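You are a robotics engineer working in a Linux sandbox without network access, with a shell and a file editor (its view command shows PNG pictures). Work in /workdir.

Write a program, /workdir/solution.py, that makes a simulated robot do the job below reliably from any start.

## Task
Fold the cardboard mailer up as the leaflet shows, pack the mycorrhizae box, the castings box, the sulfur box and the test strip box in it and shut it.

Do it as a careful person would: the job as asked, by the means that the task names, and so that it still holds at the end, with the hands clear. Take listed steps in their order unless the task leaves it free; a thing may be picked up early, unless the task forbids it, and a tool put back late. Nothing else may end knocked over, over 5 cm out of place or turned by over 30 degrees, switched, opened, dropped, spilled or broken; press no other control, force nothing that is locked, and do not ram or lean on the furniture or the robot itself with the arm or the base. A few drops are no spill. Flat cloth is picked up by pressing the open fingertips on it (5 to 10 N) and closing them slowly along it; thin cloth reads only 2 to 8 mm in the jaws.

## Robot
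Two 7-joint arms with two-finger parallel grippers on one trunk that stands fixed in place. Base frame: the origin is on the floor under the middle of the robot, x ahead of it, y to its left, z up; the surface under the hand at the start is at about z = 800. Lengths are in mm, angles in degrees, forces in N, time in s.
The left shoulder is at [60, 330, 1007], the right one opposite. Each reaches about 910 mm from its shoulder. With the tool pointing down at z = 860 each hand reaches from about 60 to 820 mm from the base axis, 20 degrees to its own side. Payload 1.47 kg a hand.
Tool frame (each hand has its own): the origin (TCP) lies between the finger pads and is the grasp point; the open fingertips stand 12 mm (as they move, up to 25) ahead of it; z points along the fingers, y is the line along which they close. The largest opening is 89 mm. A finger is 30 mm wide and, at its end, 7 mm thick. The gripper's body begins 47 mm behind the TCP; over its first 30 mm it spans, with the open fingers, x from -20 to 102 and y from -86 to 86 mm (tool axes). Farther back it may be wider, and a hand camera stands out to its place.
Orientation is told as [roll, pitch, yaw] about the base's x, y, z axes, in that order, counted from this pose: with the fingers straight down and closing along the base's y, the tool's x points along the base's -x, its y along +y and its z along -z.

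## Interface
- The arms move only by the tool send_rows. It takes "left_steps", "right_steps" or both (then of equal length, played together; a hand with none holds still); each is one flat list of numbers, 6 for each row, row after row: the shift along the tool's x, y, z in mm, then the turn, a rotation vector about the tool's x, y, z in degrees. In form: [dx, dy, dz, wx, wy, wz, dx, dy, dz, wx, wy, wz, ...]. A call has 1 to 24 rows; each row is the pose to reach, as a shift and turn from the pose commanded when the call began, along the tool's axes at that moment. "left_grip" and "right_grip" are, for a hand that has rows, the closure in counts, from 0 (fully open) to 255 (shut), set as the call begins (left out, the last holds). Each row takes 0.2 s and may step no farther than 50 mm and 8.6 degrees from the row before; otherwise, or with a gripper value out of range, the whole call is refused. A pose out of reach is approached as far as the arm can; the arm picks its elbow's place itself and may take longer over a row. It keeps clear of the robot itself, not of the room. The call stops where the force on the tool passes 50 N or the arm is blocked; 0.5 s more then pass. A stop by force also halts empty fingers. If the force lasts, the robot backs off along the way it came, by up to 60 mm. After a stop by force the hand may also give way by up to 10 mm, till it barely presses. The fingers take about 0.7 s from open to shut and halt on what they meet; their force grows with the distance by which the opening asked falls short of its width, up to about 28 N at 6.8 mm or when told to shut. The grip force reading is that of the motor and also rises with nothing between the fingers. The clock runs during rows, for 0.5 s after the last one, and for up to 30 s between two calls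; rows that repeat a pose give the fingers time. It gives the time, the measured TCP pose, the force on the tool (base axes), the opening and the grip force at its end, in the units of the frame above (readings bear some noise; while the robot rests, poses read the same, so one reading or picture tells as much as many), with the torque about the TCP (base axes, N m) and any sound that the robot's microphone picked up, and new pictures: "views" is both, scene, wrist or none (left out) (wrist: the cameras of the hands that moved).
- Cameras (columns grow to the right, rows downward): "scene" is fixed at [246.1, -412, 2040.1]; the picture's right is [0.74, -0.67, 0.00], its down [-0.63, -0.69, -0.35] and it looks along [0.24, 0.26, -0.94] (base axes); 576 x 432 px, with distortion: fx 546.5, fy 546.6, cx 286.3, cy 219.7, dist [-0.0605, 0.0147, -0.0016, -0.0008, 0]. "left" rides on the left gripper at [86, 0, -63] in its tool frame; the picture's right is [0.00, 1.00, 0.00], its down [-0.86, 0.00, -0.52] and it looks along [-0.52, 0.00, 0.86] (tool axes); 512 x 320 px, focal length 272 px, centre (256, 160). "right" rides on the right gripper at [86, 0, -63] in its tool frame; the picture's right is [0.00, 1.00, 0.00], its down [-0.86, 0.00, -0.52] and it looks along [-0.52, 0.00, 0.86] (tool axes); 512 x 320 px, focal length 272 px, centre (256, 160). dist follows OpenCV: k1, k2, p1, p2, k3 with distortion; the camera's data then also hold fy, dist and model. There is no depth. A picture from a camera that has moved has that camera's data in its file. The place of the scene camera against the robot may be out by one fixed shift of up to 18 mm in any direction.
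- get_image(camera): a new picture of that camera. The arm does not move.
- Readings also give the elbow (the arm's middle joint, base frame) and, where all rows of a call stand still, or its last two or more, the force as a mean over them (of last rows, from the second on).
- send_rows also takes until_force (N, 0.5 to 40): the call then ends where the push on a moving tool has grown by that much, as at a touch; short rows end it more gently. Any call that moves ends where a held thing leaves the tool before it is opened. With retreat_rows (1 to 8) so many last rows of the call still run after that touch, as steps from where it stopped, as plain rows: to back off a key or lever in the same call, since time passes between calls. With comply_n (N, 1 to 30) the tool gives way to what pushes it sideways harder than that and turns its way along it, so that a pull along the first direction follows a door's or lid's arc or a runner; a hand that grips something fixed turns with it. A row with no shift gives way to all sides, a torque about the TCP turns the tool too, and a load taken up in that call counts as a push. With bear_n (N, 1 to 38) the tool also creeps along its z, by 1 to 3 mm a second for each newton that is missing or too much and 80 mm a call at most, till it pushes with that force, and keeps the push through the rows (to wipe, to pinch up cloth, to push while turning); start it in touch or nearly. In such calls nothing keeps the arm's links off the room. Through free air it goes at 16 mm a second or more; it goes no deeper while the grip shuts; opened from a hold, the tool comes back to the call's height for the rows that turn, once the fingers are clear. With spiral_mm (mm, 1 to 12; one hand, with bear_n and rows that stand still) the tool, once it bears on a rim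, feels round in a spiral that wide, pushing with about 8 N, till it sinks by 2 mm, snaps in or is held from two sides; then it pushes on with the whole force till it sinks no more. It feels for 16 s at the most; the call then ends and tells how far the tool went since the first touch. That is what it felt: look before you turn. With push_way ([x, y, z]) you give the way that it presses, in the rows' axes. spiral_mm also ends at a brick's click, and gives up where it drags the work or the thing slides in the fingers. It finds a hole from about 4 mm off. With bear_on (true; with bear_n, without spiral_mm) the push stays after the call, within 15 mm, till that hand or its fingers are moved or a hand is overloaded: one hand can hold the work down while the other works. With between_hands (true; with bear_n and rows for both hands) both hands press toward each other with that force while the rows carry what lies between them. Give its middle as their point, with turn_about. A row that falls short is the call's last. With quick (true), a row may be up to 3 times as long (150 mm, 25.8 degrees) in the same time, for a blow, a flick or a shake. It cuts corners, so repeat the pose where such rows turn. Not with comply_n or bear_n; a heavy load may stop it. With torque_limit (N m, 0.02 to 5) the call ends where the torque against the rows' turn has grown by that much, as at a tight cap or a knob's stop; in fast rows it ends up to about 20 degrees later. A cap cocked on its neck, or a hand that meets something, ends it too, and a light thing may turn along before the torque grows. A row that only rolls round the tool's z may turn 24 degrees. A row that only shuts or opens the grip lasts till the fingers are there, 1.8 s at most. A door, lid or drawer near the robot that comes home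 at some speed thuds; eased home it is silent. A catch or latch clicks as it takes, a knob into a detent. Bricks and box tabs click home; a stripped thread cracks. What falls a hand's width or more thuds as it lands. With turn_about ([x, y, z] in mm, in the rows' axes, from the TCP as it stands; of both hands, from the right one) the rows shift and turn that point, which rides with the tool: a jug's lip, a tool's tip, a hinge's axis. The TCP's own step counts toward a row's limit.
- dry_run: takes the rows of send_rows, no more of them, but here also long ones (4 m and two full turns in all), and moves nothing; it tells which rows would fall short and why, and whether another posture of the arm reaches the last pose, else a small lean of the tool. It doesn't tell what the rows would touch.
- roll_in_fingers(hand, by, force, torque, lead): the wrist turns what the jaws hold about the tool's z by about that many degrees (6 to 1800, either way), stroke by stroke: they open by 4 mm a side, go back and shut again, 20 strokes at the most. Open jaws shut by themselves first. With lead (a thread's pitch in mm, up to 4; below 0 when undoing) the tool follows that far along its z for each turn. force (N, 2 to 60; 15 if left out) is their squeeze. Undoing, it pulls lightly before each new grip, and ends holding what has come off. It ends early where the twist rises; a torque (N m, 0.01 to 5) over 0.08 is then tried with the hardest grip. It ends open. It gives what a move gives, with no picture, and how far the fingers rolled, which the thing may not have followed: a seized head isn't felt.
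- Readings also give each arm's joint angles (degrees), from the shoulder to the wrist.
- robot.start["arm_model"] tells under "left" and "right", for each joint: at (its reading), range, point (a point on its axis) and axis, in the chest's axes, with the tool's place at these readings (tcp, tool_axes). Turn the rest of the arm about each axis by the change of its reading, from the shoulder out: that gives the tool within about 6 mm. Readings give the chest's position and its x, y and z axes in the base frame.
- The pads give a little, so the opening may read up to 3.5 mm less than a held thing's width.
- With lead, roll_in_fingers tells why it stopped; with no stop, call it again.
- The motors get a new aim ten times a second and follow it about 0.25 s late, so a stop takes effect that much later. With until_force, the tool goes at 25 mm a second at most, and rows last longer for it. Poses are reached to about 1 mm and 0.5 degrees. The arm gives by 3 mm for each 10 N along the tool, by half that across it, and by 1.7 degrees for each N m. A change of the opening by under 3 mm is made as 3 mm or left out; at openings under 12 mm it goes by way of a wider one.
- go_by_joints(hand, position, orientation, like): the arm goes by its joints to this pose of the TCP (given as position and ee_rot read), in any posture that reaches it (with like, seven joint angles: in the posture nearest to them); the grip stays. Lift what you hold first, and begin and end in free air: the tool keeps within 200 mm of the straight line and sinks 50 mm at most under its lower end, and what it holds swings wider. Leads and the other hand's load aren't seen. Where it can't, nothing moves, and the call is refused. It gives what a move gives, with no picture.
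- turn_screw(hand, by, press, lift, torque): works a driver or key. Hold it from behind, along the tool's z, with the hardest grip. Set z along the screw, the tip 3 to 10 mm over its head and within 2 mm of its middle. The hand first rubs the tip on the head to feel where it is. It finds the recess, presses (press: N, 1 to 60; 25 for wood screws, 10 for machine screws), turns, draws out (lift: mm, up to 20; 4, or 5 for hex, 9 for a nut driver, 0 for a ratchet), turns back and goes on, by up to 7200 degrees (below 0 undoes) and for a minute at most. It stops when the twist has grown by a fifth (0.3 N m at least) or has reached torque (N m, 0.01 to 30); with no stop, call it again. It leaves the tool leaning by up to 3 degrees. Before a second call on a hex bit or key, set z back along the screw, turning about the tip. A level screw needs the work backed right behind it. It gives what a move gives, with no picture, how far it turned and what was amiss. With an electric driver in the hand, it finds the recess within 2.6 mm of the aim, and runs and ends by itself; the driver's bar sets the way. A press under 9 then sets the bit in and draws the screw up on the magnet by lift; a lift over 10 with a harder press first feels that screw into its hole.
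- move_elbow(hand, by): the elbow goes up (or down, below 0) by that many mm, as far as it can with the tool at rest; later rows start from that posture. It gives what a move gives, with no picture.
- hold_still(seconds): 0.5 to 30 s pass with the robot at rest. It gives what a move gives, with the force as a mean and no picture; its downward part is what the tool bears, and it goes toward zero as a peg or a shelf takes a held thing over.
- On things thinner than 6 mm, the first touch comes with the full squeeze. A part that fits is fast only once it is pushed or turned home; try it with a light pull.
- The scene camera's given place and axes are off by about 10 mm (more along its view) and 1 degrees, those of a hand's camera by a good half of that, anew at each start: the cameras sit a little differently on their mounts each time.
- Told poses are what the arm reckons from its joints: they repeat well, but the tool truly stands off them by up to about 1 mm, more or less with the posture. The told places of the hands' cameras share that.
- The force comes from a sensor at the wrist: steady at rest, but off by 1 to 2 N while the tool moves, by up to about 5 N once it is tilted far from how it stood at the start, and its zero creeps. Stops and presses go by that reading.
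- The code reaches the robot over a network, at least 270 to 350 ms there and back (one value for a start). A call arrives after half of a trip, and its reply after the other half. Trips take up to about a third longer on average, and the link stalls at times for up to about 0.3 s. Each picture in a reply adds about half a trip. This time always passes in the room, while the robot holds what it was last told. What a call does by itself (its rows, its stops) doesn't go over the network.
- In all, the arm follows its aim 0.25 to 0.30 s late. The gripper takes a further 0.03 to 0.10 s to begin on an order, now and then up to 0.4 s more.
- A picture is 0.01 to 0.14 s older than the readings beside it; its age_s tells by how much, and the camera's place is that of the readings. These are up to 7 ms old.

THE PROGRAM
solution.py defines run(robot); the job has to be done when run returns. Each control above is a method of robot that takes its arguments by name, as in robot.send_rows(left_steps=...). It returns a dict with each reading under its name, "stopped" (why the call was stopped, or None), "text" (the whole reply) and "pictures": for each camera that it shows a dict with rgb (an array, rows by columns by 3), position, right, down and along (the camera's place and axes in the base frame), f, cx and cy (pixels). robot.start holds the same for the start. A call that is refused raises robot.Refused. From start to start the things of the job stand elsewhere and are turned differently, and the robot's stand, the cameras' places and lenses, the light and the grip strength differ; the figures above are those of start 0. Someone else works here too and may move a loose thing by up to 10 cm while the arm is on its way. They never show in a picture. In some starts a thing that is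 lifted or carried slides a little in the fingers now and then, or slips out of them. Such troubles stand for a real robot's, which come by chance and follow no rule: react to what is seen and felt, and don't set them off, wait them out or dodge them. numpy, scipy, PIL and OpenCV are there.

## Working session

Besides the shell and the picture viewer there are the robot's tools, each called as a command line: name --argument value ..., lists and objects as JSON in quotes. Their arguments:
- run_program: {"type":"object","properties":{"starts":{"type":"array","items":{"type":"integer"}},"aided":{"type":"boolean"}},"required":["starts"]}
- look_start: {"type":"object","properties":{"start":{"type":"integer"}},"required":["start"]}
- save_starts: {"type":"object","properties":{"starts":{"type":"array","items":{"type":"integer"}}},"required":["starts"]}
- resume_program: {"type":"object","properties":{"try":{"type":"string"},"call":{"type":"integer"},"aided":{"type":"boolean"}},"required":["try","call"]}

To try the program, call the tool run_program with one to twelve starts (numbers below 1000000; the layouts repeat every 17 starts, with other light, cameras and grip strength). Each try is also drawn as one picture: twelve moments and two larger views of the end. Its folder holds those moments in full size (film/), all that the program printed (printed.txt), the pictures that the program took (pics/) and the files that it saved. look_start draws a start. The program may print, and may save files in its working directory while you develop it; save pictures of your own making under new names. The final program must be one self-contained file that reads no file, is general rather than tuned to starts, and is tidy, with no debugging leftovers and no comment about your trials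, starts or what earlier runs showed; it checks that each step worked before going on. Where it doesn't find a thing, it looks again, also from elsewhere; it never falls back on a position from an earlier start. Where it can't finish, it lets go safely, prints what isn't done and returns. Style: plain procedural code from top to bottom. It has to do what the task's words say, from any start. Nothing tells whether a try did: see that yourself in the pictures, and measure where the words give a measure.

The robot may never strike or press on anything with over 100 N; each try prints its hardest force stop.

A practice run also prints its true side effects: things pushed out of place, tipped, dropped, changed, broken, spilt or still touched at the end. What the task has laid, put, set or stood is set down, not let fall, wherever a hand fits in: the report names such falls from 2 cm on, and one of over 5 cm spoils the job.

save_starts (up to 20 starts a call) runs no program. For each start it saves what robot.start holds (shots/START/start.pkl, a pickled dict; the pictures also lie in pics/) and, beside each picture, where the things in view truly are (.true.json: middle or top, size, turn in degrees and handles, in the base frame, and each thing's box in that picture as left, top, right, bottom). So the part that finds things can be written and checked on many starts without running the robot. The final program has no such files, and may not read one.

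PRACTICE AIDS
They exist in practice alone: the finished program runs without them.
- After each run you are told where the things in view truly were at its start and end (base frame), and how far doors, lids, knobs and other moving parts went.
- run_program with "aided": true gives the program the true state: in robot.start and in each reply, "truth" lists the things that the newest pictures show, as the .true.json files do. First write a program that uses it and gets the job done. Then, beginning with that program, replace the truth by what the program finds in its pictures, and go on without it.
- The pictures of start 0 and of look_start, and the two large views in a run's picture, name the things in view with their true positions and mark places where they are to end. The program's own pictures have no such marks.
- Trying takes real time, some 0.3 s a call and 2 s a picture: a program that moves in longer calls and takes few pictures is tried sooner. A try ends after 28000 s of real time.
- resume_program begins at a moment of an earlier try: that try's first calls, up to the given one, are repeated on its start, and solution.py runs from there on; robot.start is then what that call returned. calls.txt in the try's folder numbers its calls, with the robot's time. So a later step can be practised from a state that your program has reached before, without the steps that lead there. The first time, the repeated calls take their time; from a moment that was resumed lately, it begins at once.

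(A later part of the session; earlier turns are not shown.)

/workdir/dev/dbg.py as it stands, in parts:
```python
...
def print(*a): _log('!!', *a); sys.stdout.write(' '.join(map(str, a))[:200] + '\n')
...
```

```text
truly, at the end (base frame, mm): mycorrhizae box middle [539.0, 39.0, 813.0], turned -87.0 degrees; cardboard mailer inside top [517.0, 6.0, 803.0], turned -86.0 degrees; castings box middle [494.0, 37.0, 813.0], turned -83.0 degrees; sulfur box middle [542.0, -26.0, 813.0], turned 94.0 degrees; test strip box middle [499.0, -28.0, 813.0], turned 94.0 degrees; cardboard mailer right wall top middle [519.0, -80.0, 854.0], turned to 92.9 degrees (shut 90.0, open 0.0); cardboard mailer left wall top middle [507.0, 90.0, 854.0], turned to 93.5 degrees (shut 90.0, open 0.0); cardboard mailer right outer wall middle [519.0, -83.0, 828.0], turned to 89.5 degrees (shut 90.0, open 0.0); cardboard mailer left outer wall middle [507.0, 94.0, 828.0], turned to 89.5 degrees (shut 90.0, open 0.0); cardboard mailer right lid wing middle [519.0, -72.0, 833.0], turned to 88.8 degrees (shut 90.0, open 0.0); cardboard mailer right inner wall middle [519.0, -76.0, 828.0], turned to 86.3 degrees (shut 90.0, open 0.0); cardboard mailer left lid wing middle [508.0, 83.0, 833.0], turned to 88.8 degrees (shut 90.0, open 0.0); cardboard mailer left inner wall middle [507.0, 86.0, 828.0], turned to 85.7 degrees (shut 90.0, open 0.0); cardboard mailer lid middle [513.0, 5.0, 852.0], turned to 91.3 degrees (shut 90.0, open 0.0); cardboard mailer front wall middle [461.0, 2.0, 828.0], turned to 89.1 degrees (shut 90.0, open 0.0); cardboard mailer tuck flap middle [464.0, 2.0, 827.0], turned to 88.2 degrees (shut 90.0, open 0.0)
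truly, parts that move: cardboard mailer left front ear turns from 90 (shut) to 0 (open) degrees: -0 at the start, -3.7 to 150.2 on the way, 89.4 at the end; cardboard mailer left inner wall turns from 90 (shut) to 0 (open) degrees: -0 at the start, -0 to 109.5 on the way, 85.7 at the end; cardboard mailer right front ear turns from 90 (shut) to 0 (open) degrees: -0 at the start, -3.7 to 148.8 on the way, 89.4 at the end; cardboard mailer left wall top turns from 90 (shut) to 0 (open) degrees: -0 at the start, -0 to 97.2 on the way, 93.5 at the end; cardboard mailer front wall turns from 90 (shut) to 0 (open) degrees: 0 at the start, 0 to 136.4 on the way, 89.1 at the end; cardboard mailer left outer wall turns from 90 (shut) to 0 (open) degrees: -0 at the start, -0.1 to 90.5 on the way, 89.5 at the end; cardboard mailer left back ear turns from 90 (shut) to 0 (open) degrees: 0 at the start, -10.2 to 144.1 on the way, 89.4 at the end; cardboard mailer right outer wall turns from 90 (shut) to 0 (open) degrees: -0 at the start, -0.1 to 90.6 on the way, 89.5 at the end
Could not square up the blank: a place is out of reach
Could not raise the left wall: a side wall does not rise
Could not pack the mycorrhizae box: the jaws shut on nothing
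Could not pack the sulfur box: it has slipped out of the jaws
The mailer is folded, packed and shut.

start 214: the program ran to its end; ended at 1006 s after 399 calls; force stops 0; side effects: none; picture: runs/085_start214/film.png
truly, at the start (base frame, mm): cardboard mailer middle [566.0, 11.0, 801.0], turned -85.0 degrees; mycorrhizae box middle [512.0, 250.0, 810.0], turned 1.0 degrees; cardboard mailer inside top [570.0, 12.0, 803.0], turned -85.0 degrees; castings box middle [606.0, 257.0, 810.0], turned 2.0 degrees; sulfur box middle [499.0, -272.0, 810.0], turned -24.0 degrees; test strip box middle [628.0, -279.0, 810.0], turned -14.0 degrees; cardboard mailer left front ear middle [481.0, 112.0, 801.0], turned to -0.0 degrees (shut 90.0, open 0.0); cardboard mailer right front ear middle [499.0, -102.0, 801.0], turned to -0.0 degrees (shut 90.0, open 0.0); cardboard mailer left inner wall middle [552.0, 185.0, 801.0], turned to -0.0 degrees (shut 90.0, open 0.0); cardboard mailer left wall top middle [555.0, 156.0, 801.0], turned to -0.0 degrees (shut 90.0, open 0.0); cardboard mailer left outer wall middle [557.0, 126.0, 801.0], turned to -0.0 degrees (shut 90.0, open 0.0); cardboard mailer front wall middle [489.0, 5.0, 801.0], turned to 0.0 degrees (shut 90.0, open 0.0); cardboard mailer right wall top middle [578.0, -133.0, 801.0], turned to -0.0 degrees (shut 90.0, open 0.0); cardboard mailer right outer wall middle [576.0, -103.0, 801.0], turned to -0.0 degrees (shut 90.0, open 0.0); cardboard mailer right inner wall middle [581.0, -162.0, 801.0], turned to -0.0 degrees (shut 90.0, open 0.0); cardboard mailer left back ear middle [634.0, 125.0, 801.0], turned to 0.0 degrees (shut 90.0, open 0.0)
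truly, at the end (base frame, mm): cardboard mailer inside top [526.0, -9.0, 803.0], turned -80.0 degrees; cardboard mailer left wall top middle [508.0, 74.0, 854.0], turned to 92.6 degrees (shut 90.0, open 0.0); cardboard mailer right wall top middle [537.0, -93.0, 854.0], turned to 93.5 degrees (shut 90.0, open 0.0); cardboard mailer left outer wall middle [507.0, 78.0, 828.0], turned to 89.5 degrees (shut 90.0, open 0.0); cardboard mailer right outer wall middle [538.0, -97.0, 828.0], turned to 89.5 degrees (shut 90.0, open 0.0); cardboard mailer left lid wing middle [510.0, 67.0, 833.0], turned to 88.8 degrees (shut 90.0, open 0.0); cardboard mailer right lid wing middle [536.0, -86.0, 833.0], turned to 88.8 degrees (shut 90.0, open 0.0); cardboard mailer right inner wall middle [537.0, -90.0, 828.0], turned to 85.7 degrees (shut 90.0, open 0.0); cardboard mailer lid middle [523.0, -9.0, 852.0], turned to 91.3 degrees (shut 90.0, open 0.0); cardboard mailer front wall middle [471.0, -18.0, 828.0], turned to 89.1 degrees (shut 90.0, open 0.0); cardboard mailer tuck flap middle [474.0, -18.0, 827.0], turned to 88.2 degrees (shut 90.0, open 0.0); cardboard mailer back wall middle [573.0, -1.0, 828.0], turned to 91.3 degrees (shut 90.0, open 0.0); small spray bottle middle [720.0, -485.0, 912.0], turned 110.0 degrees
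truly, parts that move: cardboard mailer left front ear turns from 90 (shut) to 0 (open) degrees: -0 at the start, -6.6 to 149.4 on the way, 89.4 at the end; cardboard mailer right front ear turns from 90 (shut) to 0 (open) degrees: -0 at the start, -6.6 to 149.1 on the way, 89.4 at the end; cardboard mailer left inner wall turns from 90 (shut) to 0 (open) degrees: -0 at the start, -0 to 103.3 on the way, 86.6 at the end; cardboard mailer left wall top turns from 90 (shut) to 0 (open) degrees: -0 at the start, -0 to 95.1 on the way, 92.6 at the end; cardboard mailer left outer wall turns from 90 (shut) to 0 (open) degrees: -0 at the start, -0 to 90.5 on the way, 89.5 at the end; cardboard mailer front wall turns from 90 (shut) to 0 (open) degrees: 0 at the start, 0 to 137.8 on the way, 89.1 at the end; cardboard mailer right wall top turns from 90 (shut) to 0 (open) degrees: -0 at the start, -0.2 to 98.2 on the way, 93.5 at the end; cardboard mailer right outer wall turns from 90 (shut) to 0 (open) degrees: -0 at the start, -0.1 to 90.5 on the way, 89.5 at the end
The mailer is folded, packed and shut.

start 215: the program ran to its end; ended at 976 s after 397 calls; force stops 0; side effects: none; picture: runs/085_start215/film.png
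truly, at the start (base frame, mm): cardboard mailer middle [587.0, -41.0, 801.0], turned -98.0 degrees; mycorrhizae box middle [503.0, 198.0, 810.0], turned -31.0 degrees; cardboard mailer inside top [591.0, -42.0, 803.0], turned -98.0 degrees; castings box middle [605.0, 214.0, 810.0], turned 14.0 degrees; sulfur box middle [516.0, -356.0, 810.0], turned -5.0 degrees; test strip box middle [616.0, -354.0, 810.0], turned -19.0 degrees; cardboard mailer left front ear middle [526.0, 75.0, 801.0], turned to -0.0 degrees (shut 90.0, open 0.0); cardboard mailer front wall middle [510.0, -31.0, 801.0], turned to 0.0 degrees (shut 90.0, open 0.0); cardboard mailer left outer wall middle [603.0, 73.0, 801.0], turned to -0.0 degrees (shut 90.0, open 0.0); cardboard mailer left wall top middle [607.0, 102.0, 801.0], turned to -0.0 degrees (shut 90.0, open 0.0); cardboard mailer left inner wall middle [611.0, 131.0, 801.0], turned to -0.0 degrees (shut 90.0, open 0.0); cardboard mailer right front ear middle [496.0, -137.0, 801.0], turned to -0.0 degrees (shut 90.0, open 0.0); cardboard mailer right inner wall middle [563.0, -213.0, 801.0], turned to -0.0 degrees (shut 90.0, open 0.0); cardboard mailer right wall top middle [567.0, -185.0, 801.0], turned to -0.0 degrees (shut 90.0, open 0.0); cardboard mailer right outer wall middle [571.0, -155.0, 801.0], turned to -0.0 degrees (shut 90.0, open 0.0); cardboard mailer left back ear middle [677.0, 54.0, 801.0], turned to 0.0 degrees (shut 90.0, open 0.0)
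truly, at the end (base frame, mm): cardboard mailer inside top [513.0, -69.0, 803.0], turned -88.0 degrees; cardboard mailer left wall top middle [506.0, 16.0, 854.0], turned to 93.7 degrees (shut 90.0, open 0.0); cardboard mailer right wall top middle [512.0, -155.0, 854.0], turned to 93.6 degrees (shut 90.0, open 0.0); cardboard mailer left outer wall middle [506.0, 19.0, 828.0], turned to 89.5 degrees (shut 90.0, open 0.0); cardboard mailer right outer wall middle [512.0, -158.0, 828.0], turned to 89.5 degrees (shut 90.0, open 0.0); cardboard mailer left lid wing middle [506.0, 8.0, 834.0], turned to 88.8 degrees (shut 90.0, open 0.0); cardboard mailer right lid wing middle [512.0, -147.0, 834.0], turned to 88.8 degrees (shut 90.0, open 0.0); cardboard mailer left inner wall middle [506.0, 12.0, 828.0], turned to 85.5 degrees (shut 90.0, open 0.0); cardboard mailer right inner wall middle [511.0, -151.0, 828.0], turned to 85.7 degrees (shut 90.0, open 0.0); cardboard mailer lid middle [509.0, -70.0, 853.0], turned to 90.8 degrees (shut 90.0, open 0.0); cardboard mailer tuck flap middle [460.0, -71.0, 828.0], turned to 88.7 degrees (shut 90.0, open 0.0); cardboard mailer front wall middle [457.0, -71.0, 828.0], turned to 89.2 degrees (shut 90.0, open 0.0); cardboard mailer back wall middle [559.0, -68.0, 828.0], turned to 91.2 degrees (shut 90.0, open 0.0); small spray bottle middle [720.0, -535.0, 912.0], turned 110.0 degrees
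truly, parts that move: cardboard mailer left front ear turns from 90 (shut) to 0 (open) degrees: -0 at the start, -2.2 to 147.5 on the way, 89.4 at the end; cardboard mailer front wall turns from 90 (shut) to 0 (open) degrees: 0 at the start, 0 to 135.5 on the way, 89.2 at the end; cardboard mailer left outer wall turns from 90 (shut) to 0 (open) degrees: -0 at the start, -0.1 to 90.5 on the way, 89.5 at the end; cardboard mailer left wall top turns from 90 (shut) to 0 (open) degrees: -0 at the start, -0 to 98 on the way, 93.7 at the end; cardboard mailer left inner wall turns from 90 (shut) to 0 (open) degrees: -0 at the start, -0 to 109.2 on the way, 85.5 at the end; cardboard mailer right front ear turns from 90 (shut) to 0 (open) degrees: -0 at the start, -2.2 to 150.7 on the way, 89.4 at the end; cardboard mailer right inner wall turns from 90 (shut) to 0 (open) degrees: -0 at the start, -0 to 108.7 on the way, 85.7 at the end; cardboard mailer right wall top turns from 90 (shut) to 0 (open) degrees: -0 at the start, -0.2 to 98 on the way, 93.6 at the end
The mailer is folded, packed and shut.

start 217: the program ran to its end; ended at 950 s after 398 calls; force stops 0; side effects: none; picture: runs/085_start217/film.png
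truly, at the start (base frame, mm): cardboard mailer middle [532.0, -6.0, 801.0], turned -90.0 degrees; mycorrhizae box middle [448.0, 248.0, 810.0], turned -4.0 degrees; cardboard mailer inside top [536.0, -6.0, 803.0], turned -90.0 degrees; castings box middle [564.0, 258.0, 810.0], turned -18.0 degrees; sulfur box middle [454.0, -289.0, 810.0], turned -6.0 degrees; test strip box middle [548.0, -291.0, 810.0], turned 0.0 degrees; cardboard mailer right front ear middle [454.0, -112.0, 801.0], turned to -0.0 degrees (shut 90.0, open 0.0); cardboard mailer left front ear middle [456.0, 102.0, 801.0], turned to -0.0 degrees (shut 90.0, open 0.0); cardboard mailer front wall middle [454.0, -5.0, 801.0], turned to 0.0 degrees (shut 90.0, open 0.0); cardboard mailer right wall top middle [531.0, -151.0, 801.0], turned to -0.0 degrees (shut 90.0, open 0.0); cardboard mailer right outer wall middle [531.0, -121.0, 801.0], turned to -0.0 degrees (shut 90.0, open 0.0); cardboard mailer right inner wall middle [530.0, -180.0, 801.0], turned to -0.0 degrees (shut 90.0, open 0.0); cardboard mailer left wall top middle [533.0, 139.0, 801.0], turned to -0.0 degrees (shut 90.0, open 0.0); cardboard mailer left outer wall middle [533.0, 109.0, 801.0], turned to -0.0 degrees (shut 90.0, open 0.0); cardboard mailer left inner wall middle [533.0, 168.0, 801.0], turned to -0.0 degrees (shut 90.0, open 0.0); cardboard mailer right back ear middle [607.0, -114.0, 801.0], turned to 0.0 degrees (shut 90.0, open 0.0)
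truly, at the end (base frame, mm): cardboard mailer inside top [514.0, -12.0, 803.0], turned -84.0 degrees; cardboard mailer left wall top middle [502.0, 72.0, 854.0], turned to 93.5 degrees (shut 90.0, open 0.0); cardboard mailer right wall top middle [519.0, -97.0, 854.0], turned to 93.2 degrees (shut 90.0, open 0.0); cardboard mailer left outer wall middle [501.0, 75.0, 828.0], turned to 89.5 degrees (shut 90.0, open 0.0); cardboard mailer right outer wall middle [519.0, -101.0, 828.0], turned to 89.5 degrees (shut 90.0, open 0.0); cardboard mailer left lid wing middle [503.0, 64.0, 833.0], turned to 88.8 degrees (shut 90.0, open 0.0); cardboard mailer right lid wing middle [519.0, -90.0, 833.0], turned to 88.8 degrees (shut 90.0, open 0.0); cardboard mailer left inner wall middle [502.0, 68.0, 828.0], turned to 85.8 degrees (shut 90.0, open 0.0); cardboard mailer right inner wall middle [519.0, -94.0, 828.0], turned to 86.0 degrees (shut 90.0, open 0.0); cardboard mailer lid middle [511.0, -13.0, 852.0], turned to 91.5 degrees (shut 90.0, open 0.0); cardboard mailer front wall middle [459.0, -18.0, 828.0], turned to 89.3 degrees (shut 90.0, open 0.0); cardboard mailer tuck flap middle [462.0, -18.0, 827.0], turned to 88.0 degrees (shut 90.0, open 0.0); cardboard mailer back wall middle [561.0, -7.0, 828.0], turned to 91.1 degrees (shut 90.0, open 0.0); small spray bottle middle [670.0, -485.0, 912.0], turned 110.0 degrees; potting scoop middle [606.0, 529.0, 821.0], turned -102.0 degrees
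truly, parts that move: cardboard mailer right front ear turns from 90 (shut) to 0 (open) degrees: -0 at the start, -2.3 to 151.9 on the way, 89.4 at the end; cardboard mailer left front ear turns from 90 (shut) to 0 (open) degrees: -0 at the start, -2.3 to 148.6 on the way, 89.4 at the end; cardboard mailer front wall turns from 90 (shut) to 0 (open) degrees: 0 at the start, 0 to 135.5 on the way, 89.3 at the end; cardboard mailer right wall top turns from 90 (shut) to 0 (open) degrees: -0 at the start, -0.2 to 98.9 on the way, 93.2 at the end; cardboard mailer right outer wall turns from 90 (shut) to 0 (open) degrees: -0 at the start, -0.1 to 90.8 on the way, 89.5 at the end; cardboard mailer right inner wall turns from 90 (shut) to 0 (open) degrees: -0 at the start, -0 to 101.5 on the way, 86 at the end; cardboard mailer left wall top turns from 90 (shut) to 0 (open) degrees: -0 at the start, -0 to 98.6 on the way, 93.5 at the end; cardboard mailer left outer wall turns from 90 (shut) to 0 (open) degrees: -0 at the start, -0.2 to 90.5 on the way, 89.5 at the end
The mailer is folded, packed and shut.

start 218: the program ran to its end; ended at 988 s after 418 calls; force stops 0; side effects: none; picture: runs/085_start218/film.png
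truly, at the start (base frame, mm): cardboard mailer middle [571.0, 24.0, 801.0], turned -84.0 degrees; mycorrhizae box middle [454.0, 237.0, 810.0], turned -2.0 degrees; cardboard mailer inside top [575.0, 24.0, 803.0], turned -84.0 degrees; castings box middle [577.0, 261.0, 810.0], turned -7.0 degrees; sulfur box middle [447.0, -285.0, 810.0], turned -12.0 degrees; test strip box middle [576.0, -311.0, 810.0], turned -7.0 degrees; cardboard mailer right front ear middle [506.0, -91.0, 801.0], turned to -0.0 degrees (shut 90.0, open 0.0); cardboard mailer right inner wall middle [590.0, -149.0, 801.0], turned to -0.0 degrees (shut 90.0, open 0.0); cardboard mailer right wall top middle [587.0, -120.0, 801.0], turned to -0.0 degrees (shut 90.0, open 0.0); cardboard mailer right outer wall middle [583.0, -91.0, 801.0], turned to -0.0 degrees (shut 90.0, open 0.0); cardboard mailer front wall middle [494.0, 16.0, 801.0], turned to 0.0 degrees (shut 90.0, open 0.0); cardboard mailer left front ear middle [484.0, 122.0, 801.0], turned to -0.0 degrees (shut 90.0, open 0.0); cardboard mailer right back ear middle [659.0, -75.0, 801.0], turned to 0.0 degrees (shut 90.0, open 0.0); cardboard mailer left outer wall middle [559.0, 138.0, 801.0], turned to -0.0 degrees (shut 90.0, open 0.0); cardboard mailer left wall top middle [556.0, 168.0, 801.0], turned to -0.0 degrees (shut 90.0, open 0.0); cardboard mailer left inner wall middle [553.0, 197.0, 801.0], turned to -0.0 degrees (shut 90.0, open 0.0)
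truly, at the end (base frame, mm): cardboard mailer inside top [514.0, -20.0, 803.0], turned -84.0 degrees; cardboard mailer left wall top middle [501.0, 64.0, 854.0], turned to 93.1 degrees (shut 90.0, open 0.0); cardboard mailer right wall top middle [519.0, -105.0, 854.0], turned to 93.6 degrees (shut 90.0, open 0.0); cardboard mailer left outer wall middle [501.0, 67.0, 828.0], turned to 89.5 degrees (shut 90.0, open 0.0); cardboard mailer right outer wall middle [519.0, -109.0, 828.0], turned to 89.5 degrees (shut 90.0, open 0.0); cardboard mailer left lid wing middle [502.0, 56.0, 834.0], turned to 88.8 degrees (shut 90.0, open 0.0); cardboard mailer right lid wing middle [519.0, -98.0, 834.0], turned to 88.8 degrees (shut 90.0, open 0.0); cardboard mailer left inner wall middle [501.0, 60.0, 828.0], turned to 86.2 degrees (shut 90.0, open 0.0); cardboard mailer right inner wall middle [518.0, -102.0, 828.0], turned to 85.6 degrees (shut 90.0, open 0.0); cardboard mailer lid middle [510.0, -21.0, 853.0], turned to 90.9 degrees (shut 90.0, open 0.0); cardboard mailer tuck flap middle [461.0, -26.0, 828.0], turned to 88.6 degrees (shut 90.0, open 0.0); cardboard mailer front wall middle [458.0, -26.0, 828.0], turned to 89.3 degrees (shut 90.0, open 0.0); cardboard mailer back wall middle [561.0, -15.0, 828.0], turned to 91.2 degrees (shut 90.0, open 0.0); small spray bottle middle [670.0, -485.0, 912.0], turned 110.0 degrees
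truly, parts that move: cardboard mailer right front ear turns from 90 (shut) to 0 (open) degrees: -0 at the start, -2.6 to 151.3 on the way, 89.4 at the end; cardboard mailer right inner wall turns from 90 (shut) to 0 (open) degrees: -0 at the start, -0 to 100.1 on the way, 85.6 at the end; cardboard mailer right wall top turns from 90 (shut) to 0 (open) degrees: -0 at the start, -0.2 to 98.2 on the way, 93.6 at the end; cardboard mailer right outer wall turns from 90 (shut) to 0 (open) degrees: -0 at the start, -0.1 to 90.6 on the way, 89.5 at the end; cardboard mailer front wall turns from 90 (shut) to 0 (open) degrees: 0 at the start, 0 to 135.7 on the way, 89.3 at the end; cardboard mailer left front ear turns from 90 (shut) to 0 (open) degrees: -0 at the start, -2.6 to 150.4 on the way, 89.4 at the end; cardboard mailer right back ear turns from 90 (shut) to 0 (open) degrees: 0 at the start, -9.5 to 143.1 on the way, 89.4 at the end; cardboard mailer left outer wall turns from 90 (shut) to 0 (open) degrees: -0 at the start, -0 to 90.5 on the way, 89.5 at the end
Could not pack the test strip box: it has slipped out of the jaws
The mailer is folded, packed and shut.

start 219: the program ran to its end; ended at 1234 s after 481 calls; force stops 0; side effects: none; picture: runs/085_start219/film.png
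truly, at the start (base frame, mm): cardboard mailer middle [561.0, 49.0, 801.0], turned -91.0 degrees; mycorrhizae box middle [441.0, 304.0, 810.0], turned -21.0 degrees; cardboard mailer inside top [565.0, 49.0, 803.0], turned -91.0 degrees; castings box middle [570.0, 320.0, 810.0], turned 19.0 degrees; sulfur box middle [450.0, -217.0, 810.0], turned 7.0 degrees; test strip box middle [567.0, -246.0, 810.0], turned 9.0 degrees; cardboard mailer left front ear middle [485.0, 157.0, 801.0], turned to -0.0 degrees (shut 90.0, open 0.0); cardboard mailer left wall top middle [562.0, 194.0, 801.0], turned to -0.0 degrees (shut 90.0, open 0.0); cardboard mailer left outer wall middle [562.0, 164.0, 801.0], turned to -0.0 degrees (shut 90.0, open 0.0); cardboard mailer left inner wall middle [563.0, 223.0, 801.0], turned to -0.0 degrees (shut 90.0, open 0.0); cardboard mailer front wall middle [483.0, 50.0, 801.0], turned to 0.0 degrees (shut 90.0, open 0.0); cardboard mailer left back ear middle [639.0, 155.0, 801.0], turned to 0.0 degrees (shut 90.0, open 0.0); cardboard mailer right front ear middle [483.0, -58.0, 801.0], turned to -0.0 degrees (shut 90.0, open 0.0); cardboard mailer back wall middle [639.0, 48.0, 801.0], turned to -0.0 degrees (shut 90.0, open 0.0); cardboard mailer right outer wall middle [559.0, -66.0, 801.0], turned to -0.0 degrees (shut 90.0, open 0.0); cardboard mailer left lid wing middle [717.0, 143.0, 801.0], turned to 0.0 degrees (shut 90.0, open 0.0)
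truly, at the end (base frame, mm): mycorrhizae box middle [540.0, 76.0, 813.0], turned -82.0 degrees; cardboard mailer inside top [519.0, 41.0, 803.0], turned -83.0 degrees; castings box middle [494.0, 71.0, 813.0], turned -85.0 degrees; sulfur box middle [547.0, 11.0, 813.0], turned 97.0 degrees; test strip box middle [502.0, 6.0, 813.0], turned 98.0 degrees; cardboard mailer left wall top middle [505.0, 125.0, 854.0], turned to 93.6 degrees (shut 90.0, open 0.0); cardboard mailer right wall top middle [526.0, -44.0, 854.0], turned to 93.1 degrees (shut 90.0, open 0.0); cardboard mailer left outer wall middle [504.0, 128.0, 828.0], turned to 89.5 degrees (shut 90.0, open 0.0); cardboard mailer right outer wall middle [526.0, -47.0, 828.0], turned to 89.5 degrees (shut 90.0, open 0.0); cardboard mailer left lid wing middle [506.0, 117.0, 833.0], turned to 88.8 degrees (shut 90.0, open 0.0); cardboard mailer right lid wing middle [525.0, -36.0, 833.0], turned to 88.8 degrees (shut 90.0, open 0.0); cardboard mailer right inner wall middle [525.0, -40.0, 828.0], turned to 86.1 degrees (shut 90.0, open 0.0); cardboard mailer lid middle [516.0, 40.0, 852.0], turned to 91.5 degrees (shut 90.0, open 0.0); cardboard mailer front wall middle [464.0, 34.0, 828.0], turned to 89.3 degrees (shut 90.0, open 0.0); cardboard mailer tuck flap middle [467.0, 35.0, 827.0], turned to 88.0 degrees (shut 90.0, open 0.0); cardboard mailer back wall middle [566.0, 47.0, 828.0], turned to 91.2 degrees (shut 90.0, open 0.0)
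truly, parts that move: cardboard mailer left front ear turns from 90 (shut) to 0 (open) degrees: -0 at the start, -4 to 148.9 on the way, 89.4 at the end; cardboard mailer left wall top turns from 90 (shut) to 0 (open) degrees: -0 at the start, -0 to 98.2 on the way, 93.6 at the end; cardboard mailer left outer wall turns from 90 (shut) to 0 (open) degrees: -0 at the start, -0.1 to 90.5 on the way, 89.5 at the end; cardboard mailer left inner wall turns from 90 (shut) to 0 (open) degrees: -0 at the start, -0 to 103 on the way, 85.6 at the end; cardboard mailer front wall turns from 90 (shut) to 0 (open) degrees: 0 at the start, 0 to 136.5 on the way, 89.3 at the end; cardboard mailer left back ear turns from 90 (shut) to 0 (open) degrees: 0 at the start, -10.6 to 143.7 on the way, 89.4 at the end; cardboard mailer right front ear turns from 90 (shut) to 0 (open) degrees: -0 at the start, -4 to 153.9 on the way, 89.4 at the end; cardboard mailer back wall turns from 90 (shut) to 0 (open) degrees: -0 at the start, -0 to 102.1 on the way, 91.2 at the end
Could not raise the back wall: the mailer is not to be seen
Could not turn in the right ears: the mailer is not to be seen
The mailer is folded, packed and shut.

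start 220: the program ran to its end; ended at 984 s after 397 calls; force stops 0; side effects: none; picture: runs/085_start220/film.png
truly, at the start (base frame, mm): cardboard mailer middle [599.0, 92.0, 801.0], turned -98.0 degrees; mycorrhizae box middle [499.0, 375.0, 810.0], turned -4.0 degrees; cardboard mailer inside top [603.0, 92.0, 803.0], turned -98.0 degrees; castings box middle [602.0, 370.0, 810.0], turned -6.0 degrees; sulfur box middle [502.0, -175.0, 810.0], turned -21.0 degrees; test strip box middle [611.0, -209.0, 810.0], turned 14.0 degrees; cardboard mailer right front ear middle [507.0, -3.0, 801.0], turned to -0.0 degrees (shut 90.0, open 0.0); cardboard mailer right inner wall middle [574.0, -80.0, 801.0], turned to -0.0 degrees (shut 90.0, open 0.0); cardboard mailer right wall top middle [578.0, -51.0, 801.0], turned to -0.0 degrees (shut 90.0, open 0.0); cardboard mailer right outer wall middle [582.0, -22.0, 801.0], turned to -0.0 degrees (shut 90.0, open 0.0); cardboard mailer front wall middle [522.0, 103.0, 801.0], turned to 0.0 degrees (shut 90.0, open 0.0); cardboard mailer left front ear middle [538.0, 209.0, 801.0], turned to -0.0 degrees (shut 90.0, open 0.0); cardboard mailer right back ear middle [659.0, -25.0, 801.0], turned to 0.0 degrees (shut 90.0, open 0.0); cardboard mailer left wall top middle [620.0, 236.0, 801.0], turned to -0.0 degrees (shut 90.0, open 0.0); cardboard mailer left inner wall middle [624.0, 264.0, 801.0], turned to -0.0 degrees (shut 90.0, open 0.0); cardboard mailer left outer wall middle [615.0, 206.0, 801.0], turned to -0.0 degrees (shut 90.0, open 0.0)
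truly, at the end (base frame, mm): mycorrhizae box middle [539.0, 128.0, 813.0], turned -88.0 degrees; cardboard mailer inside top [518.0, 94.0, 803.0], turned -85.0 degrees; castings box middle [494.0, 126.0, 813.0], turned -86.0 degrees; sulfur box middle [543.0, 63.0, 813.0], turned 94.0 degrees; test strip box middle [500.0, 60.0, 813.0], turned 93.0 degrees; cardboard mailer right wall top middle [521.0, 9.0, 854.0], turned to 93.2 degrees (shut 90.0, open 0.0); cardboard mailer left wall top middle [507.0, 179.0, 854.0], turned to 93.5 degrees (shut 90.0, open 0.0); cardboard mailer right outer wall middle [521.0, 6.0, 828.0], turned to 89.5 degrees (shut 90.0, open 0.0); cardboard mailer left outer wall middle [507.0, 182.0, 828.0], turned to 89.5 degrees (shut 90.0, open 0.0); cardboard mailer right lid wing middle [521.0, 17.0, 833.0], turned to 88.8 degrees (shut 90.0, open 0.0); cardboard mailer right inner wall middle [520.0, 13.0, 828.0], turned to 86.0 degrees (shut 90.0, open 0.0); cardboard mailer left lid wing middle [508.0, 171.0, 833.0], turned to 88.8 degrees (shut 90.0, open 0.0); cardboard mailer left inner wall middle [507.0, 175.0, 828.0], turned to 85.7 degrees (shut 90.0, open 0.0); cardboard mailer lid middle [514.0, 94.0, 852.0], turned to 91.3 degrees (shut 90.0, open 0.0); cardboard mailer front wall middle [462.0, 90.0, 828.0], turned to 89.1 degrees (shut 90.0, open 0.0); cardboard mailer tuck flap middle [465.0, 90.0, 827.0], turned to 88.2 degrees (shut 90.0, open 0.0)
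truly, parts that move: cardboard mailer right front ear turns from 90 (shut) to 0 (open) degrees: -0 at the start, -3 to 152.1 on the way, 89.4 at the end; cardboard mailer right inner wall turns from 90 (shut) to 0 (open) degrees: -0 at the start, -0 to 109.5 on the way, 86 at the end; cardboard mailer right wall top turns from 90 (shut) to 0 (open) degrees: -0 at the start, -0.2 to 98.5 on the way, 93.2 at the end; cardboard mailer right outer wall turns from 90 (shut) to 0 (open) degrees: -0 at the start, -0.1 to 91.4 on the way, 89.5 at the end; cardboard mailer front wall turns from 90 (shut) to 0 (open) degrees: 0 at the start, 0 to 136 on the way, 89.1 at the end; cardboard mailer left front ear turns from 90 (shut) to 0 (open) degrees: -0 at the start, -3 to 148 on the way, 89.4 at the end; cardboard mailer right back ear turns from 90 (shut) to 0 (open) degrees: 0 at the start, -8.8 to 143.1 on the way, 89.4 at the end; cardboard mailer left wall top turns from 90 (shut) to 0 (open) degrees: -0 at the start, -0 to 98 on the way, 93.5 at the end
The mailer is folded, packed and shut.
```

```bash
cd /workdir && cmp solution.py dev/final_v3.py && ls runs/085_start205/pics | grep png | tail -8 && ls runs/085_start205/film | tail -4 && python3 - <<'EOF'
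import glob, os
from PIL import Image, ImageDraw
runs = sorted(glob.glob('runs/085_start*'))
for tag, back in (('packed', 5), ('shut', 1)):
    sheet = Image.new('RGB', (4 * 448, 3 * 280))
    for k, r in enumerate(runs):
        pics = sorted(glob.glob(r + '/pics/*.png'), key=lambda p: int(os.path.basename(p).split('_')[0]))
        b = back + (tag == 'packed' and r.endswith('206'))
        im = Image.open(pics[-b]).convert('RGB').resize((448, 280))
        ImageDraw.Draw(im).text((4, 4), r[-3:] + ' ' + os.path.basename(pics[-b]), fill=(255, 0, 0))
        sheet.paste(im, (k % 4 * 448, k // 4 * 280))
    sheet.save(f'v/085_{tag}.png')
EOF
```

```text
373_right.png
377_right.png
379_right.png
392_right.png
411_left.png
429_right.png
452_left.png
473_left.png
08_638s.png
09_745s.png
10_871s.png
11_1001s.png
```

View /workdir/v/085_packed.png

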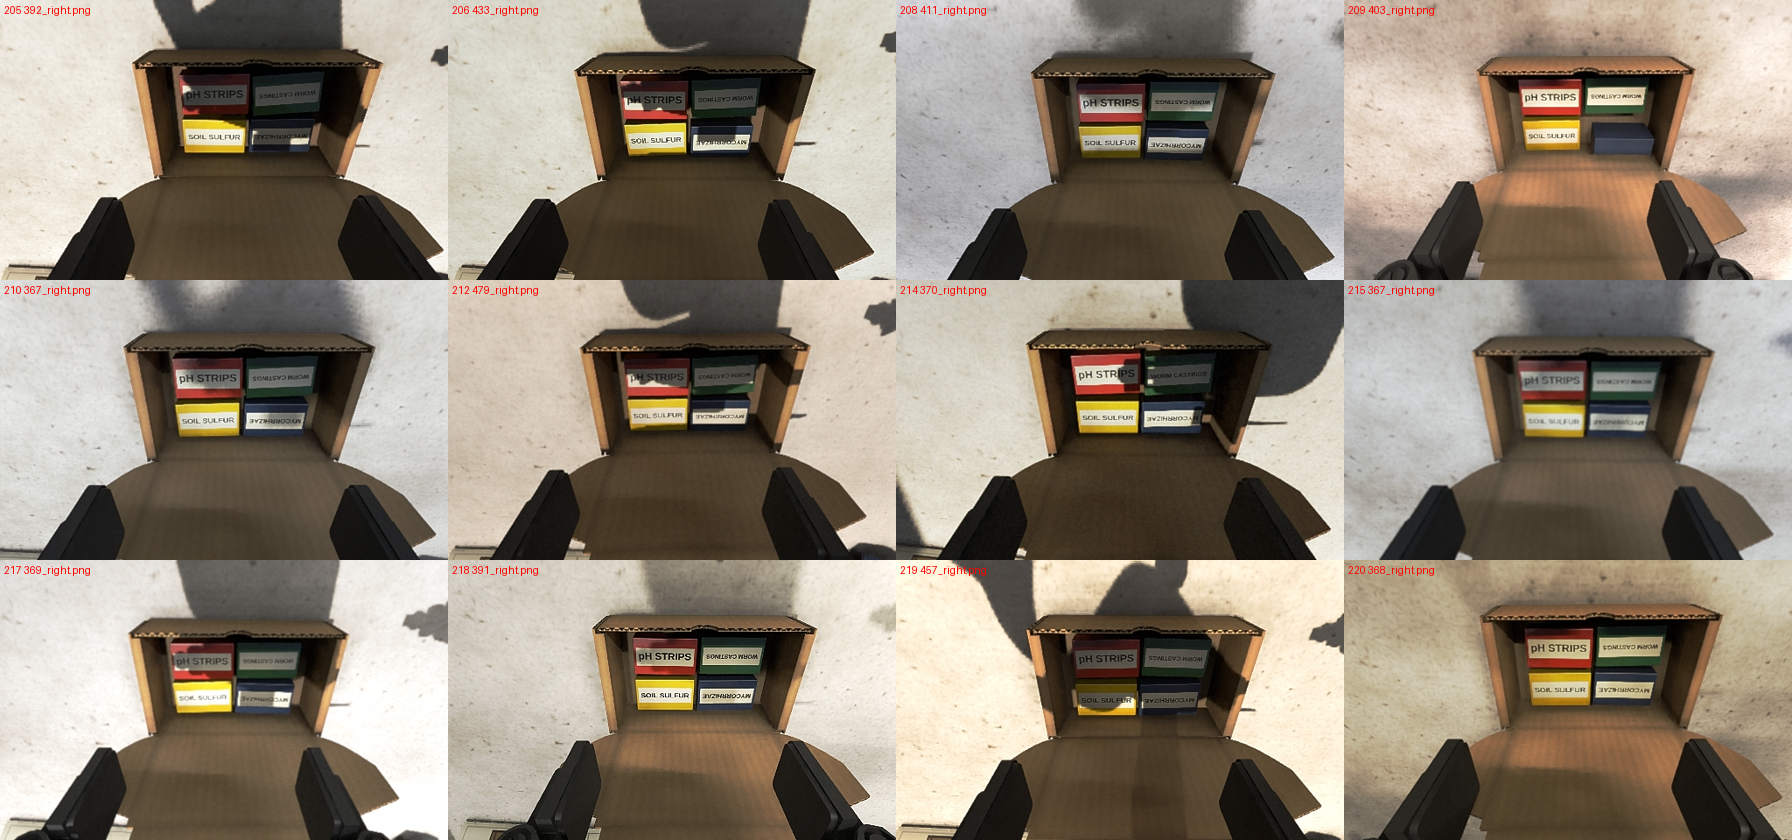

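View /workdir/v/085_shut.png

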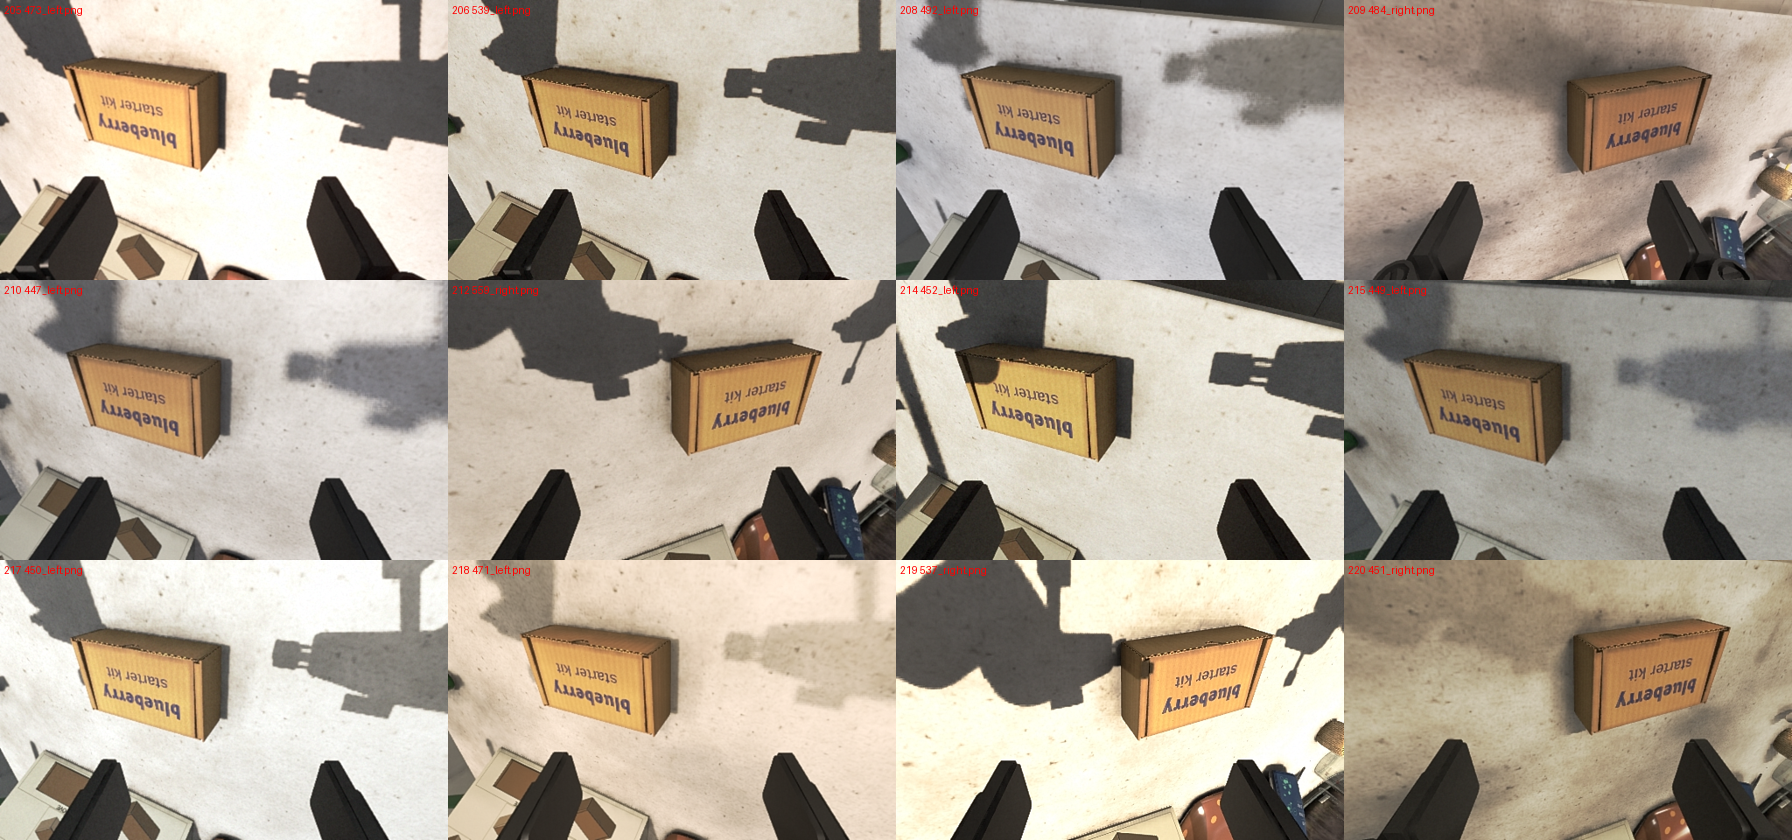

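```bash
cd /workdir && ls runs/085_start219/pics | grep png | sort -n | head -26 | tr '\n' ' ' && python3 - <<'EOF'
import glob, os
from PIL import Image, ImageDraw
pics = sorted(glob.glob('runs/085_start219/pics/*.png'), key=lambda p: int(os.path.basename(p).split('_')[0]))
pics = [p for p in pics if 40 < int(os.path.basename(p).split('_')[0])][:12]
sheet = Image.new('RGB', (4 * 448, 3 * 280))
for k, p in enumerate(pics):
    im = Image.open(p).convert('RGB').resize((448, 280))
    ImageDraw.Draw(im).text((4, 4), os.path.basename(p), fill=(255, 0, 0))
    sheet.paste(im, (k % 4 * 448, k // 4 * 280))
sheet.save('v/085_219.png')
EOF
```

```text
000_left.png 000_right.png 000_scene.png 001_left.png 004_left.png 005_right.png 011_left.png 012_right.png 016_left.png 018_right.png 030_left.png 069_right.png 102_right.png 107_right.png 121_left.png 152_right.png 156_right.png 180_left.png 203_right.png 208_right.png 221_right.png 244_right.png 267_right.png 308_right.png 312_right.png 336_left.png 
```

View /workdir/v/085_219.png

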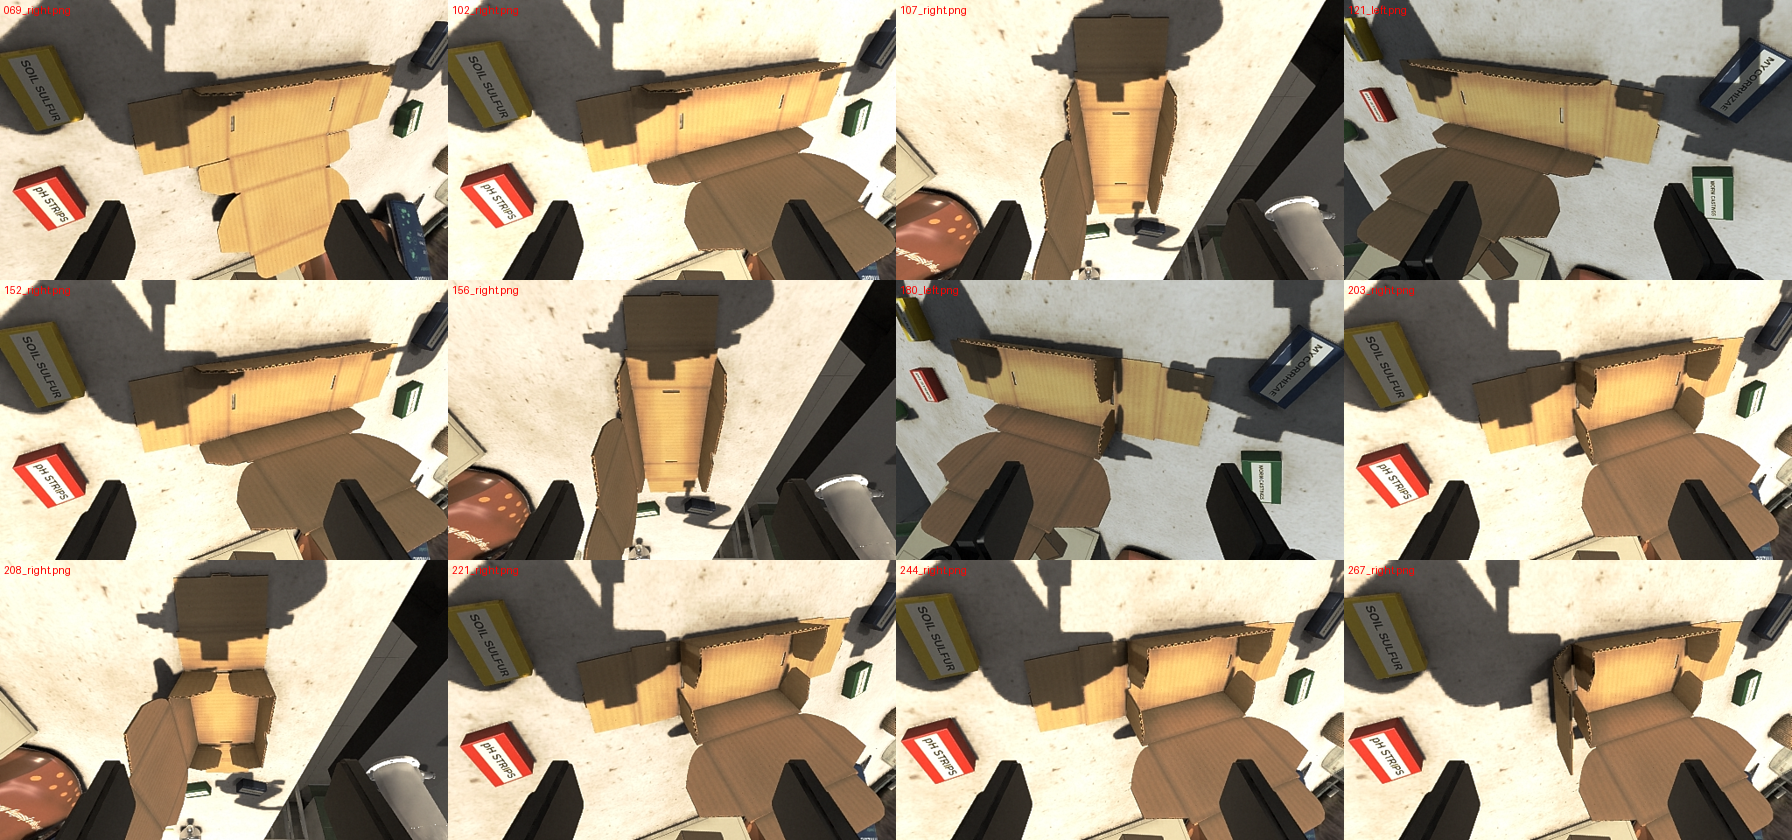

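```bash
cd /workdir && cat runs/085_start219/pics/102_right.json | head -c 600; echo; cat > dev/wb.py <<'EOF'
import glob, os, sys, cv2, numpy as np
from PIL import Image
def ref_old(rgb):
    smooth = cv2.GaussianBlur(rgb.astype(np.float32), (0, 0), 0.7)
    colour = np.log(smooth + 4)
    un = colour[smooth.max(2) < 245]
    top = un[un[:, 2] >= np.percentile(un[:, 2], 85)]
    return colour, np.median(top, axis=0), 1 - len(un) / smooth[..., 0].size
if __name__ == '__main__':
    tiles = []
    for n in ('069_right', '102_right', '107_right', '121_left', '203_right', '208_right'):
        rgb = np.array(Image.open(f'runs/085_start219/pics/{n}.png').convert('RGB'))
        colour, ref, clipped = ref_old(rgb)
        t = (colour - ref)[..., 0] - (colour - ref)[..., 2]
        print(n, 'ref', np.exp(ref).round() - 4, 'R/B %.2f' % (ref[0] - ref[2]), 'clipped %.2f' % clipped)
        tiles.append(cv2.applyColorMap(np.uint8(np.clip((t + 0.4) / 1.2, 0, 1) * 255), cv2.COLORMAP_TURBO))
    cv2.imwrite('v/wb.png', np.vstack([np.hstack(tiles[:3]), np.hstack(tiles[3:])]))
    for r in sorted(glob.glob('runs/08[05]_start*')):
        o = r[-3:]
        for h in ('left', 'right'):
            v = np.array([(lambda c, ref, cl: (ref[0] - ref[2], cl))(*ref_old(np.array(Image.open(p).convert('RGB')))) for p in glob.glob(f'{r}/pics/*{h}.png')])
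            o += '  %s R/B %.2f..%.2f..%.2f clip %.2f' % (h, v[:, 0].min(), np.median(v[:, 0]), v[:, 0].max(), v[:, 1].max())
        print(o)
EOF
python3 dev/wb.py
```

```text
{"position": [384.0, -152.8, 1051.2], "right": [-0.0163, 0.9273, 0.3741], "down": [0.8592, -0.1784, 0.4796], "along": [0.5114, 0.3293, -0.7938], "f": 271.6, "cx": 256.0, "cy": 160.0, "age_s": 0.027}
069_right ref [239. 222. 194.] R/B 0.21 clipped 0.28
102_right ref [217. 175. 137.] R/B 0.45 clipped 0.45
107_right ref [217. 183. 145.] R/B 0.40 clipped 0.44
121_left ref [195. 197. 191.] R/B 0.02 clipped 0.00
203_right ref [221. 181. 141.] R/B 0.44 clipped 0.43
208_right ref [216. 179. 138.] R/B 0.43 clipped 0.41
102  left R/B 0.02..0.03..0.04 clip 0.00  right R/B -0.02..-0.01..-0.01 clip 0.02
104  left R/B 0.04..0.06..0.07 clip 0.24  right R/B 0.05..0.06..0.09 clip 0.00
105  left R/B -0.01..-0.00..0.04 clip 0.47  right R/B 0.06..0.07..0.12 clip 0.61
107  left R/B 0.12..0.14..0.16 clip 0.12  right R/B 0.11..0.13..0.20 clip 0.04
109  left R/B 0.09..0.10..0.16 clip 0.06  right R/B 0.19..0.20..0.23 clip 0.01
110  left R/B 0.13..0.15..0.16 clip 0.24  right R/B 0.12..0.13..0.15 clip 0.00
111  left R/B 0.07..0.08..0.11 clip 0.57  right R/B 0.06..0.07..0.08 clip 0.35
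113  left R/B 0.04..0.04..0.10 clip 0.57  right R/B 0.04..0.04..0.08 clip 0.52
114  left R/B 0.10..0.12..0.17 clip 0.69  right R/B 0.08..0.08..0.10 clip 0.08
118  left R/B 0.07..0.09..0.10 clip 0.07  right R/B 0.07..0.07..0.09 clip 0.31
205  left R/B 0.09..0.11..0.63 clip 0.60  right R/B 0.06..0.07..0.08 clip 0.03
206  left R/B 0.06..0.08..0.08 clip 0.01  right R/B 0.06..0.06..0.07 clip 0.00
208  left R/B 0.00..0.01..0.01 clip 0.03  right R/B -0.01..-0.00..0.01 clip 0.03
209  left R/B 0.07..0.08..0.14 clip 0.07  right R/B 0.13..0.15..0.20 clip 0.06
210  left R/B 0.04..0.05..0.05 clip 0.06  right R/B 0.01..0.01..0.03 clip 0.02
212  left R/B 0.11..0.12..0.13 clip 0.08  right R/B 0.14..0.15..0.15 clip 0.07
214  left R/B 0.07..0.08..0.18 clip 0.46  right R/B 0.07..0.10..0.10 clip 0.31
215  left R/B 0.04..0.05..0.05 clip 0.00  right R/B -0.01..-0.01..0.02 clip 0.01
217  left R/B 0.01..0.02..0.03 clip 0.25  right R/B 0.03..0.04..0.05 clip 0.50
218  left R/B 0.16..0.17..0.19 clip 0.56  right R/B 0.08..0.08..0.10 clip 0.20
219  left R/B 0.00..0.02..0.02 clip 0.00  right R/B 0.11..0.30..0.48 clip 0.69
220  left R/B 0.14..0.18..0.23 clip 0.00  right R/B 0.20..0.24..0.31 clip 0.01
```

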